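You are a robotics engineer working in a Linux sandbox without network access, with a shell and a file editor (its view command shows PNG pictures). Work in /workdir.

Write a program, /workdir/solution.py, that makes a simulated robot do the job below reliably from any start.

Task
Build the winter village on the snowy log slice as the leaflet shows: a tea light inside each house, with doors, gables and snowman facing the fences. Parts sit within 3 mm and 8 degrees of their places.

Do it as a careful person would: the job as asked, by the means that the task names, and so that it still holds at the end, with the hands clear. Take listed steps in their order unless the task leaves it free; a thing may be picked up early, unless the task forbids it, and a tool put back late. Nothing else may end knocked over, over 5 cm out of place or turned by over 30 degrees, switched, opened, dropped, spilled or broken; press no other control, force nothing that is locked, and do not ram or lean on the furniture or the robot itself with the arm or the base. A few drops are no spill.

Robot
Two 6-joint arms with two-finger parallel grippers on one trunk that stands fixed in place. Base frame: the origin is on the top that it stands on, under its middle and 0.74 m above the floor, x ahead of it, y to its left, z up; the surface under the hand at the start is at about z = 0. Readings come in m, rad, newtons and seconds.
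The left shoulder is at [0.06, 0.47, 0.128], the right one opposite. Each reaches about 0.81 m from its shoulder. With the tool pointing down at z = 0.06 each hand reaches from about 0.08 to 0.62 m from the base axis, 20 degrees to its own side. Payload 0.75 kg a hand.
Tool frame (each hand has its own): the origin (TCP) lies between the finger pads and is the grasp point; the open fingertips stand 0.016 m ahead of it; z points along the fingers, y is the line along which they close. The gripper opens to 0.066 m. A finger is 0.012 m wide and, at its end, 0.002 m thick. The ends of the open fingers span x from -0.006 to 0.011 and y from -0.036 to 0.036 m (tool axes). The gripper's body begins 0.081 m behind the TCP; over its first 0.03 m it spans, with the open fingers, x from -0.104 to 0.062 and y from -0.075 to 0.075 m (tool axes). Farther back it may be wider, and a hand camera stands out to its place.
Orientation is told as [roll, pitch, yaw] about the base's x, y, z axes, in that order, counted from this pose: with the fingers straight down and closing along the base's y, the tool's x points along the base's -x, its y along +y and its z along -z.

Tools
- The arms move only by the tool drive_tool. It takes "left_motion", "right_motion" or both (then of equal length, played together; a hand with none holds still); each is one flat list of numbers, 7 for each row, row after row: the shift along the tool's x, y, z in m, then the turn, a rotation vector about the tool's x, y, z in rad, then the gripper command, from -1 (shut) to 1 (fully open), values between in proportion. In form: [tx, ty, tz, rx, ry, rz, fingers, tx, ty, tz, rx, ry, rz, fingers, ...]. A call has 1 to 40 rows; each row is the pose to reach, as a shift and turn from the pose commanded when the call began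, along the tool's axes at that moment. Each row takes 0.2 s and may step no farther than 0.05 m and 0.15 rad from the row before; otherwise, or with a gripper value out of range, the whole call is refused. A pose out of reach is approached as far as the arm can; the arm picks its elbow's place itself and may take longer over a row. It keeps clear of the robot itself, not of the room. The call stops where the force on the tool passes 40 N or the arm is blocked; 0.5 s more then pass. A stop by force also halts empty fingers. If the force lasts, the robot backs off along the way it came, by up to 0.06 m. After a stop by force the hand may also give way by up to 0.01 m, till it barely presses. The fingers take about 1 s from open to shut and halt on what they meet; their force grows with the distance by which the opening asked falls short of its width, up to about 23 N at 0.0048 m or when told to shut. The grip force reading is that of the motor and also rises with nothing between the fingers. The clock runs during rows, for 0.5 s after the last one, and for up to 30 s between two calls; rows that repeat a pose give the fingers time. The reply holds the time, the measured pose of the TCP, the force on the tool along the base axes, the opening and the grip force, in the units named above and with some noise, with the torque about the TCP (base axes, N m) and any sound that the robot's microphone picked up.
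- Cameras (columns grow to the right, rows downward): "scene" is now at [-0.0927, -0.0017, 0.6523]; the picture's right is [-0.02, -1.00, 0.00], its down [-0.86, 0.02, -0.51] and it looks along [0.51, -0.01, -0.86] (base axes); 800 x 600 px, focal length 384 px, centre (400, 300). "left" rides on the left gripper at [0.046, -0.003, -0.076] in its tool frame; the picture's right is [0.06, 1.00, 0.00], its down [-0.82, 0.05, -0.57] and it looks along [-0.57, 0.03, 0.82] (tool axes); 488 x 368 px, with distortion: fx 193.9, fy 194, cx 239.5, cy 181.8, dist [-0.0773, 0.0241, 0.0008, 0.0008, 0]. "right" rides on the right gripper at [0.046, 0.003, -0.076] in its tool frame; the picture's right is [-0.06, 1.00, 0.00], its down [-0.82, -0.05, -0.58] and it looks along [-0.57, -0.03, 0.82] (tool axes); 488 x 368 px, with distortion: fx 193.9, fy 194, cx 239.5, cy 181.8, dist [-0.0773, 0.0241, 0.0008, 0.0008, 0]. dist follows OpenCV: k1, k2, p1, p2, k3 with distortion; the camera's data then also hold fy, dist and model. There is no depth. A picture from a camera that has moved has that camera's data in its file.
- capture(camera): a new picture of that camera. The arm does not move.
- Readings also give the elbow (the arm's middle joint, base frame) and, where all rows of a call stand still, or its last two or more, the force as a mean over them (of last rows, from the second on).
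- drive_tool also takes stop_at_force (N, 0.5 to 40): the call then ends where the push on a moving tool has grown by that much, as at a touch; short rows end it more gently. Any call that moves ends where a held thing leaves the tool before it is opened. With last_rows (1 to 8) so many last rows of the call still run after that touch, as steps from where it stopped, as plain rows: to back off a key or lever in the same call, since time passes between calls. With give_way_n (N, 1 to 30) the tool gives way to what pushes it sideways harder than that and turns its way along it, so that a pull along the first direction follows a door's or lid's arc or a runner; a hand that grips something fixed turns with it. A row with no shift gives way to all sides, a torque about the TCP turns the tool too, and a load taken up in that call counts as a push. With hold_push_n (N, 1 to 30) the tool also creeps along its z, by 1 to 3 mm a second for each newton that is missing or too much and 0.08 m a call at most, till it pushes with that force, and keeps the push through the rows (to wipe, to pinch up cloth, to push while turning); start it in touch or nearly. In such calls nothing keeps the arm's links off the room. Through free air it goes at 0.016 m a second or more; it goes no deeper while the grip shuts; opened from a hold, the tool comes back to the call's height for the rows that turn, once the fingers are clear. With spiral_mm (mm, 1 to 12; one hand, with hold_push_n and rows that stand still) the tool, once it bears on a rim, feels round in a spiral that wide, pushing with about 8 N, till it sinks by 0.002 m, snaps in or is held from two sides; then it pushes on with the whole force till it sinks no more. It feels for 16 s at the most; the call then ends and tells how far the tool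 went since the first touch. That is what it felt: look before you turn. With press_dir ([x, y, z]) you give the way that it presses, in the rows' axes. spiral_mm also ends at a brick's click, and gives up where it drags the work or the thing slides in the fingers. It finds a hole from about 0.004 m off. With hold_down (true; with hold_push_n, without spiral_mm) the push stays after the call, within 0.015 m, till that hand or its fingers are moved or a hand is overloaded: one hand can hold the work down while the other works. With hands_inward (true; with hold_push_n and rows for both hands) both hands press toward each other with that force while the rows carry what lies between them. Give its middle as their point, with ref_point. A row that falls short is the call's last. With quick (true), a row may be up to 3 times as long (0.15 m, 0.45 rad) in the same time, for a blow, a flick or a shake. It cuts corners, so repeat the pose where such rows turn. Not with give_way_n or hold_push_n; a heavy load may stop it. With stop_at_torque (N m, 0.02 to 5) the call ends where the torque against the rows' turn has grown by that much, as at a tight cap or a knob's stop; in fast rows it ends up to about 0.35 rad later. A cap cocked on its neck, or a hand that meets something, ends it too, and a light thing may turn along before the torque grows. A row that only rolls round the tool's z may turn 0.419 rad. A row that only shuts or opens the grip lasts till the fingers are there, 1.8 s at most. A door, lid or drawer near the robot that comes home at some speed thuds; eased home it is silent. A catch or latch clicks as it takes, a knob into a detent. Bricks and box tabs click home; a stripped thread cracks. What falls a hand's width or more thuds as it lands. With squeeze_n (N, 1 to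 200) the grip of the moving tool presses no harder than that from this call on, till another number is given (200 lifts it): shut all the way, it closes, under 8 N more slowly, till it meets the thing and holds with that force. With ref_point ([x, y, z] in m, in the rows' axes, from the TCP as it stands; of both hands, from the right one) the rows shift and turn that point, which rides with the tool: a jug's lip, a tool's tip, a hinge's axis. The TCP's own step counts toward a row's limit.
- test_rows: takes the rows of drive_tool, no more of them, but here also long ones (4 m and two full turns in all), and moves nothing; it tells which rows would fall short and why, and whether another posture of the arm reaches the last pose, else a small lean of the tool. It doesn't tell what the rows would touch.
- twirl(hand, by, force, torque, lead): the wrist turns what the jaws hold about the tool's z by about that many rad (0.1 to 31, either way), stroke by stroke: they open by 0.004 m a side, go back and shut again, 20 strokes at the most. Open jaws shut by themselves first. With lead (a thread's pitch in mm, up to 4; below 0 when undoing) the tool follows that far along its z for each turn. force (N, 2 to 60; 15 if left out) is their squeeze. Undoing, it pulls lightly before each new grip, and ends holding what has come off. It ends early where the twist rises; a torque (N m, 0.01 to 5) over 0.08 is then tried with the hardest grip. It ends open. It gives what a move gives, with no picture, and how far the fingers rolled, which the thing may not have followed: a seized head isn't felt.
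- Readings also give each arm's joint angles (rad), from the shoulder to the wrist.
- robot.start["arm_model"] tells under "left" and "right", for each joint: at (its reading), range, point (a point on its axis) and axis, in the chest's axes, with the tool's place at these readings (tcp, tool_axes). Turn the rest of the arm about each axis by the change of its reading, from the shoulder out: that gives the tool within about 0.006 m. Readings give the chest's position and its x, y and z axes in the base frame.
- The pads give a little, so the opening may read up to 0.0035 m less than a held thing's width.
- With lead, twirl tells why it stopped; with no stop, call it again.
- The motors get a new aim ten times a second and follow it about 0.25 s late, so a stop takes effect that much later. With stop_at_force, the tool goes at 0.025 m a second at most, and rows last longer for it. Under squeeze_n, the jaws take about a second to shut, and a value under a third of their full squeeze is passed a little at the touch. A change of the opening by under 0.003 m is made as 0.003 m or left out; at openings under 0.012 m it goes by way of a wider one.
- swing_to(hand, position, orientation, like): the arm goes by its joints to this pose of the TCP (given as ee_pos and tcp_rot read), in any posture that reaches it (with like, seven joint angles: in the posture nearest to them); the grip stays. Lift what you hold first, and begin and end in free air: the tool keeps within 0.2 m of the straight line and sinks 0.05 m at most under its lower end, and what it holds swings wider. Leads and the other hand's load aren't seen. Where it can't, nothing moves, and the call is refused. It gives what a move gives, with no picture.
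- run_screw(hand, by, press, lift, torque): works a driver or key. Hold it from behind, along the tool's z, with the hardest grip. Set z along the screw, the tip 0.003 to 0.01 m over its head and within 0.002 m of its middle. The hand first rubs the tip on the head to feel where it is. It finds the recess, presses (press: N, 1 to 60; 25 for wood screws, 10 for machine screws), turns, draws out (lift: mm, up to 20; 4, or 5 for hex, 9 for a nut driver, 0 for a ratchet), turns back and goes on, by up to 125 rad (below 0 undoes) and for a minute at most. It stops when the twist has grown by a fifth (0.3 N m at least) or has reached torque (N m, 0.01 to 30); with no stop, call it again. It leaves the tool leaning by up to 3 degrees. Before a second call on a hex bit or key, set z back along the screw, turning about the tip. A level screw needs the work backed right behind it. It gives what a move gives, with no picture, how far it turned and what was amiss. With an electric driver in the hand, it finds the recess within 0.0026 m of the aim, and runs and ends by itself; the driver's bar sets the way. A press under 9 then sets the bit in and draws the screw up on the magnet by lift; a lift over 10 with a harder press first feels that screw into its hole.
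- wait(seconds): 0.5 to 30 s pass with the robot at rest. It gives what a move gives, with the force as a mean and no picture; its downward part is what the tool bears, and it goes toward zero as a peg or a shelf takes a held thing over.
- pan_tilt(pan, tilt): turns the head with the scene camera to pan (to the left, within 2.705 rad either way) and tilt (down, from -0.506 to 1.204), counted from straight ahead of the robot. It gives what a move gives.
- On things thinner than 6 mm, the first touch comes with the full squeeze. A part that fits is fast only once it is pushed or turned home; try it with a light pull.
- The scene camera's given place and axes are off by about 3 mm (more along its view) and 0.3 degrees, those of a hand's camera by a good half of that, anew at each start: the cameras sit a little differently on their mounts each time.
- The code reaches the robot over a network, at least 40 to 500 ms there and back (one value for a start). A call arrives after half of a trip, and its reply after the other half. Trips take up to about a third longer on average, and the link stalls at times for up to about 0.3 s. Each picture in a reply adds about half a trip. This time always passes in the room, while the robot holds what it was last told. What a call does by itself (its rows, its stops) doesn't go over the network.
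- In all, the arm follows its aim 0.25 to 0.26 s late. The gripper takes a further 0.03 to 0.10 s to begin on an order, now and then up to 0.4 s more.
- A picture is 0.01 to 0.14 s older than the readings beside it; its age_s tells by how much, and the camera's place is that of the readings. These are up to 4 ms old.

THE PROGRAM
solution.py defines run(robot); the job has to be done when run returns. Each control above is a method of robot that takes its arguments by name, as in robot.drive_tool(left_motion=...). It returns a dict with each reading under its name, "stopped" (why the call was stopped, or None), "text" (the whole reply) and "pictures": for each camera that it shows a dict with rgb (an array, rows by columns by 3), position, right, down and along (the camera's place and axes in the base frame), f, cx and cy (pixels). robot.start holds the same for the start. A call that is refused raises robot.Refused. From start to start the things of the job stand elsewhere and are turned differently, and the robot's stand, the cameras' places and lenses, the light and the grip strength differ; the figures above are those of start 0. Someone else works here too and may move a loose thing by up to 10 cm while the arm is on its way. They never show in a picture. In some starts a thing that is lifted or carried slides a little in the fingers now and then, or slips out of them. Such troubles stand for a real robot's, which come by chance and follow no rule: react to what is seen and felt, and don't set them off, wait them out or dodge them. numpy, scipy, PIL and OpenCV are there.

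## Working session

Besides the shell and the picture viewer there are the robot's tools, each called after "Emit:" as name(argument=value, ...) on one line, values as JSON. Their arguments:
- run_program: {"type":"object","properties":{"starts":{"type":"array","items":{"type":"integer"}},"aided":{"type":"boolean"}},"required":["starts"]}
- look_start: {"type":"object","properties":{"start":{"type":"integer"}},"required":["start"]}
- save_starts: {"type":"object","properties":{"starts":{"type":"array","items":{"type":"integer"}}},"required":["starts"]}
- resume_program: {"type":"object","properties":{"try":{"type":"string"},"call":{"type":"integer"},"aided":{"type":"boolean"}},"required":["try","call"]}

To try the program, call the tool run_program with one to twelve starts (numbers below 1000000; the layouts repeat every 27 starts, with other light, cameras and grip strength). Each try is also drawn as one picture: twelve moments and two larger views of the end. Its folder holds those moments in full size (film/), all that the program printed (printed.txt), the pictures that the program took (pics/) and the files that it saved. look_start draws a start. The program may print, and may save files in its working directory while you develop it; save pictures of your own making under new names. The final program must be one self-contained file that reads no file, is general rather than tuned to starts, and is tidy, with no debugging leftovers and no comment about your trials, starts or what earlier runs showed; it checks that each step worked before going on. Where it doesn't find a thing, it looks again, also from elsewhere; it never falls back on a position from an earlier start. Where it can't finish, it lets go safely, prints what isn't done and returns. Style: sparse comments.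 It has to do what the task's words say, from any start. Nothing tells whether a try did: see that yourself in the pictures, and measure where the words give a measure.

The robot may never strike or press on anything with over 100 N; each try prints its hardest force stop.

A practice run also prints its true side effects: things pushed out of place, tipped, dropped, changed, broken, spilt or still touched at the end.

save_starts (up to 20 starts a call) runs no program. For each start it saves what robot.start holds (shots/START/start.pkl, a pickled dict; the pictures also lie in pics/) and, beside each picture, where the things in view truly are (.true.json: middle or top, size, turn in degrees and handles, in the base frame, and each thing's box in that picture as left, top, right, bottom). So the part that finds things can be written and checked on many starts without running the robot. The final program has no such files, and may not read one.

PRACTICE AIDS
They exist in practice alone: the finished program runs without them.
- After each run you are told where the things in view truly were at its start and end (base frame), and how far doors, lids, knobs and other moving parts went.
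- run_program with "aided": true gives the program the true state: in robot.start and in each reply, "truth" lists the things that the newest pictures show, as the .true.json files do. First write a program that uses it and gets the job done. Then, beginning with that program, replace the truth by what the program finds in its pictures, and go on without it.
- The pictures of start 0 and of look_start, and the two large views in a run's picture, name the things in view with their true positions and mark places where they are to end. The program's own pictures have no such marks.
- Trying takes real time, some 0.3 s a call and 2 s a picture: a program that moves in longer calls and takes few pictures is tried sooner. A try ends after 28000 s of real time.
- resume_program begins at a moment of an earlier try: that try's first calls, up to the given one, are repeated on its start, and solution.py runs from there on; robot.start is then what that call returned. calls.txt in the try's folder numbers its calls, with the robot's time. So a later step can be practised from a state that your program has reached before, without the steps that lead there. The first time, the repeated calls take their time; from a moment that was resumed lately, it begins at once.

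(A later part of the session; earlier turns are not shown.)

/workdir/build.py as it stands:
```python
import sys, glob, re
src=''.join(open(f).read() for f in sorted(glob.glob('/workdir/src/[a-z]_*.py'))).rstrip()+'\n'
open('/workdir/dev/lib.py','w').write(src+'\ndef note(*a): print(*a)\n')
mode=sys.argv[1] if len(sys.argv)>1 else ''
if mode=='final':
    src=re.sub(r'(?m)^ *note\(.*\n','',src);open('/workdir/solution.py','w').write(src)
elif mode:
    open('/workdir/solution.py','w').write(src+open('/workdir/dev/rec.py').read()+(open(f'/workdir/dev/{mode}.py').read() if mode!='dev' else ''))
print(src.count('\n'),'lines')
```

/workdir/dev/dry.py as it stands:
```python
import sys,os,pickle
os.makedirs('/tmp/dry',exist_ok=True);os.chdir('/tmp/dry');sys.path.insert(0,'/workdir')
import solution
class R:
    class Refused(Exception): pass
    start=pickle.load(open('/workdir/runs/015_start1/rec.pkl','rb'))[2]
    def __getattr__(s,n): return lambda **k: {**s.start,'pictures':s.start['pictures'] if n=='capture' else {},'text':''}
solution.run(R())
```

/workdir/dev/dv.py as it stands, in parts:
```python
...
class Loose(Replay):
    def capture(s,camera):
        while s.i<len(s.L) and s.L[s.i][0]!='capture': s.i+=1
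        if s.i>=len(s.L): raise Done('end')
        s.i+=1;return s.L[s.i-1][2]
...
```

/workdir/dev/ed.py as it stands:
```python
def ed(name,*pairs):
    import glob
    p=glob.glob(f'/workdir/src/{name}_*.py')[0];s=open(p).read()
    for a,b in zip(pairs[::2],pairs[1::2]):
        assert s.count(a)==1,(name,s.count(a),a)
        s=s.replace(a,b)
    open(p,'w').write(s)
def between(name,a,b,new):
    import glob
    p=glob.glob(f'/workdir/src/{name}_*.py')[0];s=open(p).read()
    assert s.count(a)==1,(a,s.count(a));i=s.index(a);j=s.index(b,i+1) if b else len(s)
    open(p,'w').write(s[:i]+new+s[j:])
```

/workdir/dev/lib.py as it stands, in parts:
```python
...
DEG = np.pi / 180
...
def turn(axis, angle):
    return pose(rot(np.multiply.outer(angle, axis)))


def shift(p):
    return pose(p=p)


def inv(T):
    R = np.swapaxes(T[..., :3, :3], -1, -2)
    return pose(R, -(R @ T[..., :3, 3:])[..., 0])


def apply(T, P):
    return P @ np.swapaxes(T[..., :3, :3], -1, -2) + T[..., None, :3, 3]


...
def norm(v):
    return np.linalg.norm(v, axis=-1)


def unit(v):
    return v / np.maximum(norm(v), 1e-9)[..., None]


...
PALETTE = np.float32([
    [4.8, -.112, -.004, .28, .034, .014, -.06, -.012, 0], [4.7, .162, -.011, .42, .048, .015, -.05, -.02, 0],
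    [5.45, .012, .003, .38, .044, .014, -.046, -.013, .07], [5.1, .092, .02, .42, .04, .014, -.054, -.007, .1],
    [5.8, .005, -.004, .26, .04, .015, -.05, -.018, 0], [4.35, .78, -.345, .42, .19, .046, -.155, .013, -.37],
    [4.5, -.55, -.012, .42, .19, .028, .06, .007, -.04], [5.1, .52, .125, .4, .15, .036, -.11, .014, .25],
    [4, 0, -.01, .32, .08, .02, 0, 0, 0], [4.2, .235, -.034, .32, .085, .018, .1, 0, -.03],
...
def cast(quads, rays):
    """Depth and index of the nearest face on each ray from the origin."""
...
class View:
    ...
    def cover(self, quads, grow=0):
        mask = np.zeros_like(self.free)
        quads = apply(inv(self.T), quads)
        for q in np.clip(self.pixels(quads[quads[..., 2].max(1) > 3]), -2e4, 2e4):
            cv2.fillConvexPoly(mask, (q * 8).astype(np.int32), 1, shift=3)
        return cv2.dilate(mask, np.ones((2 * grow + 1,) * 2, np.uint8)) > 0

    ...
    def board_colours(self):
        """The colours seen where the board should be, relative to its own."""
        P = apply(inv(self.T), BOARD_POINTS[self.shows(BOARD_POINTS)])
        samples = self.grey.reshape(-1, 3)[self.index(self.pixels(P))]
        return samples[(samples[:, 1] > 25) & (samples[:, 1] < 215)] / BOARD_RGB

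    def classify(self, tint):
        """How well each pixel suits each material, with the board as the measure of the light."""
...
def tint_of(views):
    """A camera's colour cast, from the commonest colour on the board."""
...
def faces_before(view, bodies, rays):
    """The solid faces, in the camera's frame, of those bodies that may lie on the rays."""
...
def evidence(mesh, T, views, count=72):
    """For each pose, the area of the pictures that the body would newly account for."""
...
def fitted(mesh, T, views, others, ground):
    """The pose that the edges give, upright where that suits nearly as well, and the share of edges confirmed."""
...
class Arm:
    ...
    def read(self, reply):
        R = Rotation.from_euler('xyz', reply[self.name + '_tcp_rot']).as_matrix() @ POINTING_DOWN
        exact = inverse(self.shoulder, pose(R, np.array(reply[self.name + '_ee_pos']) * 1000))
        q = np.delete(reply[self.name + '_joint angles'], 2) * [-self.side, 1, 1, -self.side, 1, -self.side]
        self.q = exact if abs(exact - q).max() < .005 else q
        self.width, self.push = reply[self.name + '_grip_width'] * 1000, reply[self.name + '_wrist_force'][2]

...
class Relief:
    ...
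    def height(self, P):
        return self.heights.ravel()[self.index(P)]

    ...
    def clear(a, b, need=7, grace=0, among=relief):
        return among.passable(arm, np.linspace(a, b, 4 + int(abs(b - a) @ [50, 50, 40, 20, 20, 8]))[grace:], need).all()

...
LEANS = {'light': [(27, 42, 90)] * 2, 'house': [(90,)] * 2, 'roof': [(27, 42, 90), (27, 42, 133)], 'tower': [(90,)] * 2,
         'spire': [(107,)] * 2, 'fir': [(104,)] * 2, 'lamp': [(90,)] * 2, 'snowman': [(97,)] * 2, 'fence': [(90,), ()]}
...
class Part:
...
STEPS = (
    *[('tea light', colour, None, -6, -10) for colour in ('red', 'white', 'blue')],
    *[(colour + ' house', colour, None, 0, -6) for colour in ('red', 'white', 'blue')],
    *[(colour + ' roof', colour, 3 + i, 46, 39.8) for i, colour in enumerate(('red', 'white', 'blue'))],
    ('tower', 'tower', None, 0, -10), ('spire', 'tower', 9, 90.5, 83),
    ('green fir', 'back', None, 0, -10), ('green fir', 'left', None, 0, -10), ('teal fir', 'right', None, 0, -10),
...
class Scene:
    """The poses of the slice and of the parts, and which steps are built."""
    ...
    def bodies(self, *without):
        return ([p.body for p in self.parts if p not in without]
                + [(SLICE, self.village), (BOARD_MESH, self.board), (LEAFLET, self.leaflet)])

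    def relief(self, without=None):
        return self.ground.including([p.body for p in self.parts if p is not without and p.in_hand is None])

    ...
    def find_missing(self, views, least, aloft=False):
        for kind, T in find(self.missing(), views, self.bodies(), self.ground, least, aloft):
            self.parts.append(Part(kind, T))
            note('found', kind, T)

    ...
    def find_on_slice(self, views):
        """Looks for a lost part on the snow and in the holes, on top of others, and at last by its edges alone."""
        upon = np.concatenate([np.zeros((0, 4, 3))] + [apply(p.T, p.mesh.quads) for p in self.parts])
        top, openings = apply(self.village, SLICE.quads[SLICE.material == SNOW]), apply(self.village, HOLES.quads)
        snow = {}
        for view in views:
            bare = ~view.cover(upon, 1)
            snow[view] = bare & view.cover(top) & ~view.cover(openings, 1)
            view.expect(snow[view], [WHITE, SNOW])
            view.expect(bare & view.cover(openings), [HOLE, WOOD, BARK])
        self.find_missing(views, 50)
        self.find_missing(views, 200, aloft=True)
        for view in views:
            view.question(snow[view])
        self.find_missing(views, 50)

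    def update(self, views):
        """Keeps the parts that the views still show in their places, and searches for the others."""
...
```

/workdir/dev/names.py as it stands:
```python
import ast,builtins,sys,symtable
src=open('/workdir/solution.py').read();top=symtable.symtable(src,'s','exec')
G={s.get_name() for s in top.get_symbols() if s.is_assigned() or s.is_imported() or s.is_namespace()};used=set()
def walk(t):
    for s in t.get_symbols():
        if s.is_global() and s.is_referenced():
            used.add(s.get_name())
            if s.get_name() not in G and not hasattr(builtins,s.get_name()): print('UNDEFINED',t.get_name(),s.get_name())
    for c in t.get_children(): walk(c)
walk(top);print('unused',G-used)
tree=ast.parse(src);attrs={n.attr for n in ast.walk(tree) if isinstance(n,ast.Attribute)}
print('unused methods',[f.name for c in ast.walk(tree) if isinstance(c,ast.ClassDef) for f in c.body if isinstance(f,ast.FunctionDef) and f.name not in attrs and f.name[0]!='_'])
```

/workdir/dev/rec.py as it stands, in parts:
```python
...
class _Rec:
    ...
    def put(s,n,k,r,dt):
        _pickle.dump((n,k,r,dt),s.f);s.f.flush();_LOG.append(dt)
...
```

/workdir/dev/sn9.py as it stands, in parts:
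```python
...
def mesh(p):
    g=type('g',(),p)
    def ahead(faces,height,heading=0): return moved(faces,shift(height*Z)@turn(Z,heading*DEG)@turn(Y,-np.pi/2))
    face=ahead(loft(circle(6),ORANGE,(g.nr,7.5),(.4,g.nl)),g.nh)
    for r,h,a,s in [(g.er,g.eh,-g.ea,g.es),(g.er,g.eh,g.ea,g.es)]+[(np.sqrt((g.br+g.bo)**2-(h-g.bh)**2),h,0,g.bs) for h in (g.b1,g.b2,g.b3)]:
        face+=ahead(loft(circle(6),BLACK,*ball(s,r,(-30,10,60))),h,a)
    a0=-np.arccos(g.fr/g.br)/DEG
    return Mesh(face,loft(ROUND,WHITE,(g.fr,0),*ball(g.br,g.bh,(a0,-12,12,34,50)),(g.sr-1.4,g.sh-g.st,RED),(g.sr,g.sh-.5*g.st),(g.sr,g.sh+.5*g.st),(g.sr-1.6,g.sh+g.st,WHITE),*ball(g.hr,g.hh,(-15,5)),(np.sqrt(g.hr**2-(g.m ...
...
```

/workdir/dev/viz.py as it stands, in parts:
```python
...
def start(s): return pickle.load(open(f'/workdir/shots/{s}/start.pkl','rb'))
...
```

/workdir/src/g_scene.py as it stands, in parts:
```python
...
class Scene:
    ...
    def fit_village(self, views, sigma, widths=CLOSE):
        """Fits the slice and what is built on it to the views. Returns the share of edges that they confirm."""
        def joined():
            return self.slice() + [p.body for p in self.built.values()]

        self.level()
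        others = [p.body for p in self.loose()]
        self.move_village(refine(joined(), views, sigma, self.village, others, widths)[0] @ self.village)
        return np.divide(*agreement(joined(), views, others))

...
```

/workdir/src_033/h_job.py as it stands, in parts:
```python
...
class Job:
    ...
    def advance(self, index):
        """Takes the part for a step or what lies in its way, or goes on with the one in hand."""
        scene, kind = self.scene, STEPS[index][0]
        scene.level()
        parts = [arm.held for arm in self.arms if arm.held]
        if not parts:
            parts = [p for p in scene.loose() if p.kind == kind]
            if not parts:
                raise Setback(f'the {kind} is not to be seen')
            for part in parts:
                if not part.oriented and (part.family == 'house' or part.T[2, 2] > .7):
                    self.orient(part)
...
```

```bash
cd /workdir; cat > /tmp/e.py <<'E'
from ed import *
ed('g','''        self.find_missing(views, 50)
        self.find_missing(views, 200, aloft=True)
''','''        self.find_missing(views, 200, aloft=True)
        self.find_missing(views, 50)
''','"""Looks for a lost part on the snow and in the holes, on top of others, and at last by its edges alone."""','"""Looks for a lost part on top of others, on the snow and in the holes, and at last by its edges alone."""')
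E
dev/py /tmp/e.py; python build.py x3; cat > /tmp/syn.py <<'E'
import lib,pickle,sys,copy,time,os
from lib import *
np.set_printoptions(precision=1,suppress=True,linewidth=200)
sco=[];stage=[0]
def note(*a):
    if a[0]=='score': sco.append((stage[0],round(a[2])))
lib.note=note
fm=Scene.find_missing
def f2(*a,**k): stage[0]+=1;fm(*a,**k)
Scene.find_missing=f2
rng=np.random.default_rng(1)
L,W,G=PALETTE[:,:3].T
RGB=np.exp(np.c_[L+W/2-G/3,L+2*G/3,L-W/2-G/3])-20
for f in sys.argv[2:]:
    sc,views=pickle.load(open(f,'rb'));sc.update(views);print(f)
    orig=[(v.rgb.copy(),tint_of([v]) if v.f>300 else tint_of([w for w in views if w.f==v.f and (w.mid==v.mid).all()])) for v in views]
    keep=[(p,p.T) for p in sc.parts]
    for i in eval(sys.argv[1]):
        parts,built=list(sc.parts),dict(sc.built)
        p=Part(STEPS[i][0],np.eye(4));rel=sc.relief()
        for _ in range(3000):
            T=shift([rng.uniform(240,420),rng.uniform(-140,140),0])@turn(Z,rng.uniform(0,7))@turn(Y,LEANS[p.family][0][-1]*DEG)@turn(Z,rng.uniform(0,7)*p.round)@shift(-p.mesh.centre)
            T=shift((42-apply(T,p.mesh.corners)[:,2].min())*Z)@T
            if (rel.height(apply(T,p.mesh.skin))==42).all(): break
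        else: continue
        p.T=T
        for v,(rgb,tint) in zip(views,orig):
            v.rgb=rgb.copy();v.grey=np.float32(rgb)
            s=v.board_colours();s=s[norm(unit(s)-tint)<.04];gain=tint*np.median(norm(s)) if len(s)>8 else tint
            at=np.flatnonzero(v.cover(apply(T,p.mesh.quads),2)&(v.free>0))
            if len(at):
                uv=np.c_[at%v.size[0],at//v.size[0]];acc=0;bg=v.grey.reshape(-1,3)[at]
                rays=v.rays(uv);other=cast(faces_before(v,sc.bodies(),rays),rays)[0]
                for d in rng.normal(0,.55,(12,2)).tolist():
                    dep,face=cast(apply(inv(v.T)@T,p.mesh.quads),v.rays(uv+d))
                    col=RGB[p.mesh.material[face]]*gain*(1+.35*(p.mesh.normal[face]@T[2,:3]))[:,None]
                    acc=acc+np.where((dep<other+.5)[:,None],col,bg)/12
                v.rgb.reshape(-1,3)[at]=np.clip(acc,0,255)
            v.grey=np.float32(v.rgb);v.__dict__.pop('smooth',0);v.__dict__.pop('detail',0);v.classify(tint)
        base=Scene.missing;sco.clear();stage[0]=0
        Scene.missing=lambda s:[p.kind]*(len(s.parts)<=len(parts))
        sc.update(views);new=[q for q in sc.parts if q not in parts];Scene.missing=base
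        T2,share=fitted(p.mesh,T,views,sc.bodies(*new),sc.ground)
        print('  ',p.kind,p.centre,sco,[(float(round(norm(q.centre-p.centre),1)),round(np.arccos(min(1,q.T[:3,2]@T[:3,2]))/DEG)) for q in new],'' if new else 'MISSED share %.2f gain %.0f'%(share,evidence(p.mesh,T[None],views)[0]),flush=True)
        sc.parts,sc.built=parts,built
        for q,T in keep: q.T=T;q.doubts=0
E
(dev/py /tmp/syn.py "[16,16,16,15,15,15,14,14]" /tmp/st_033_start308_717.pkl /tmp/st_033_start313_648.pkl > /tmp/o1.txt 2>&1 &  dev/py /tmp/syn.py "[16,15,14,13,10,9,7,7,6,0,0]" /tmp/st_033_start309_271.pkl /tmp/st_033_start311_37.pkl > /tmp/o2.txt 2>&1; wait); cat /tmp/o1.txt /tmp/o2.txt
```

```text
2093 lines
/tmp/st_033_start308_717.pkl
   fence [287.5  60.   44. ] [(1, 822)] [(24.1, 177)] 
   fence [271.4  -9.2  44. ] [(1, 1734)] [(0.2, 0)] 
   fence [345.7 -19.5  44. ] [(1, 2009)] [(0.2, 1)] 
   snowman [340.    3.3  54.7] [(4, 1243)] [(1.3, 0)] 
   snowman [334.2  28.4  54.8] [(3, 133)] [(0.6, 1)] 
   snowman [289.5 -12.5  54.8] [(3, 94)] [(0.7, 0)] 
   lamp [280.2 -47.   50.7] [(1, 1280)] [(0.3, 0)] 
   lamp [304.3 -11.9  50.9] [(1, 1341)] [(0.1, 0)] 
/tmp/st_033_start313_648.pkl
   fence [291.   62.8  44. ] [(1, 1431)] [(0.3, 0)] 
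   fence [282.8 -44.4  44. ] [(1, 1901)] [(0.5, 0)] 
   fence [338.3 -12.9  44. ] [(1, 1979)] [(0.2, 0)] 
   snowman [286.7  73.3  56.3] [(3, 234)] [(0.4, 0)] 
   snowman [289.5 -62.3  54.4] [(3, 124)] [(0.3, 0)] 
   snowman [347.8 -15.9  54.5] [(3, 215)] [(1.0, 0)] 
   lamp [354.2 -25.   50.7] [(1, 1200)] [(0.2, 0)] 
   lamp [333.  -51.4  50.9] [(1, 828)] [(1.7, 4)] 
/tmp/st_033_start309_271.pkl
   fence [296.1 -21.5  44. ] [(1, 2380)] [(0.4, 0)] 
   snowman [288.9  21.4  54.2] [(3, 225)] [(0.9, 0)] 
   lamp [275.9 -60.   50.8] [(1, 1347)] [(0.3, 0)] 
   teal fir [263.4 -12.1  55.1] [(1, 1942)] [(0.2, 1)] 
   spire [275.9  -7.8  52.1] [(1, 2911)] [(0.1, 0)] 
   tower [337.1 -18.9  55.1] [(1, 7429)] [(0.2, 0)] 
   white roof [262.6   3.3  67.5] [(1, 1972)] [(0.2, 0)] 
   white roof [257.6  -5.4  67.5] [(1, 2227)] [(0.4, 0)] 
   red roof [308.7 -16.5  67.5] [(1, 2755)] [(0.3, 0)] 
   tea light [254.5 -20.9  59.5] [(3, 467)] [(0.4, 3)] 
   tea light [272.5 -41.   59.5] [(1, 540)] [(0.2, 0)] 
/tmp/st_033_start311_37.pkl
   fence [297.4  79.5  44. ] [(1, 2185)] [(0.2, 0)] 
   snowman [ 297.5 -102.8   54.8] [(1, 239)] [(1.0, 0)] 
   lamp [361.8  21.2  50.7] [(1, 2116)] [(0.1, 0)] 
   teal fir [380.8  68.6  55.1] [(1, 2433)] [(0.2, 0)] 
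   spire [319.1 112.7  52.1] [(1, 2621)] [(0.2, 0)] 
   tower [396.2  -7.2  55.1] [(1, 7806)] [(0.2, 0)] 
   white roof [311.9   8.6  67.5] [(1, 2666)] [(0.1, 0)] 
   white roof [266.8 -68.2  67.5] [(1, 2395)] [(0.2, 0)] 
   red roof [362.2  -8.3  67.5] [(1, 2961)] [(0.1, 0)] 
   tea light [385.2 -30.6  59.5] [(1, 1023)] [(0.3, 0)] 
   tea light [356.9 -62.8  59.6] [(3, 1325)] [(0.0, 0)] 
```

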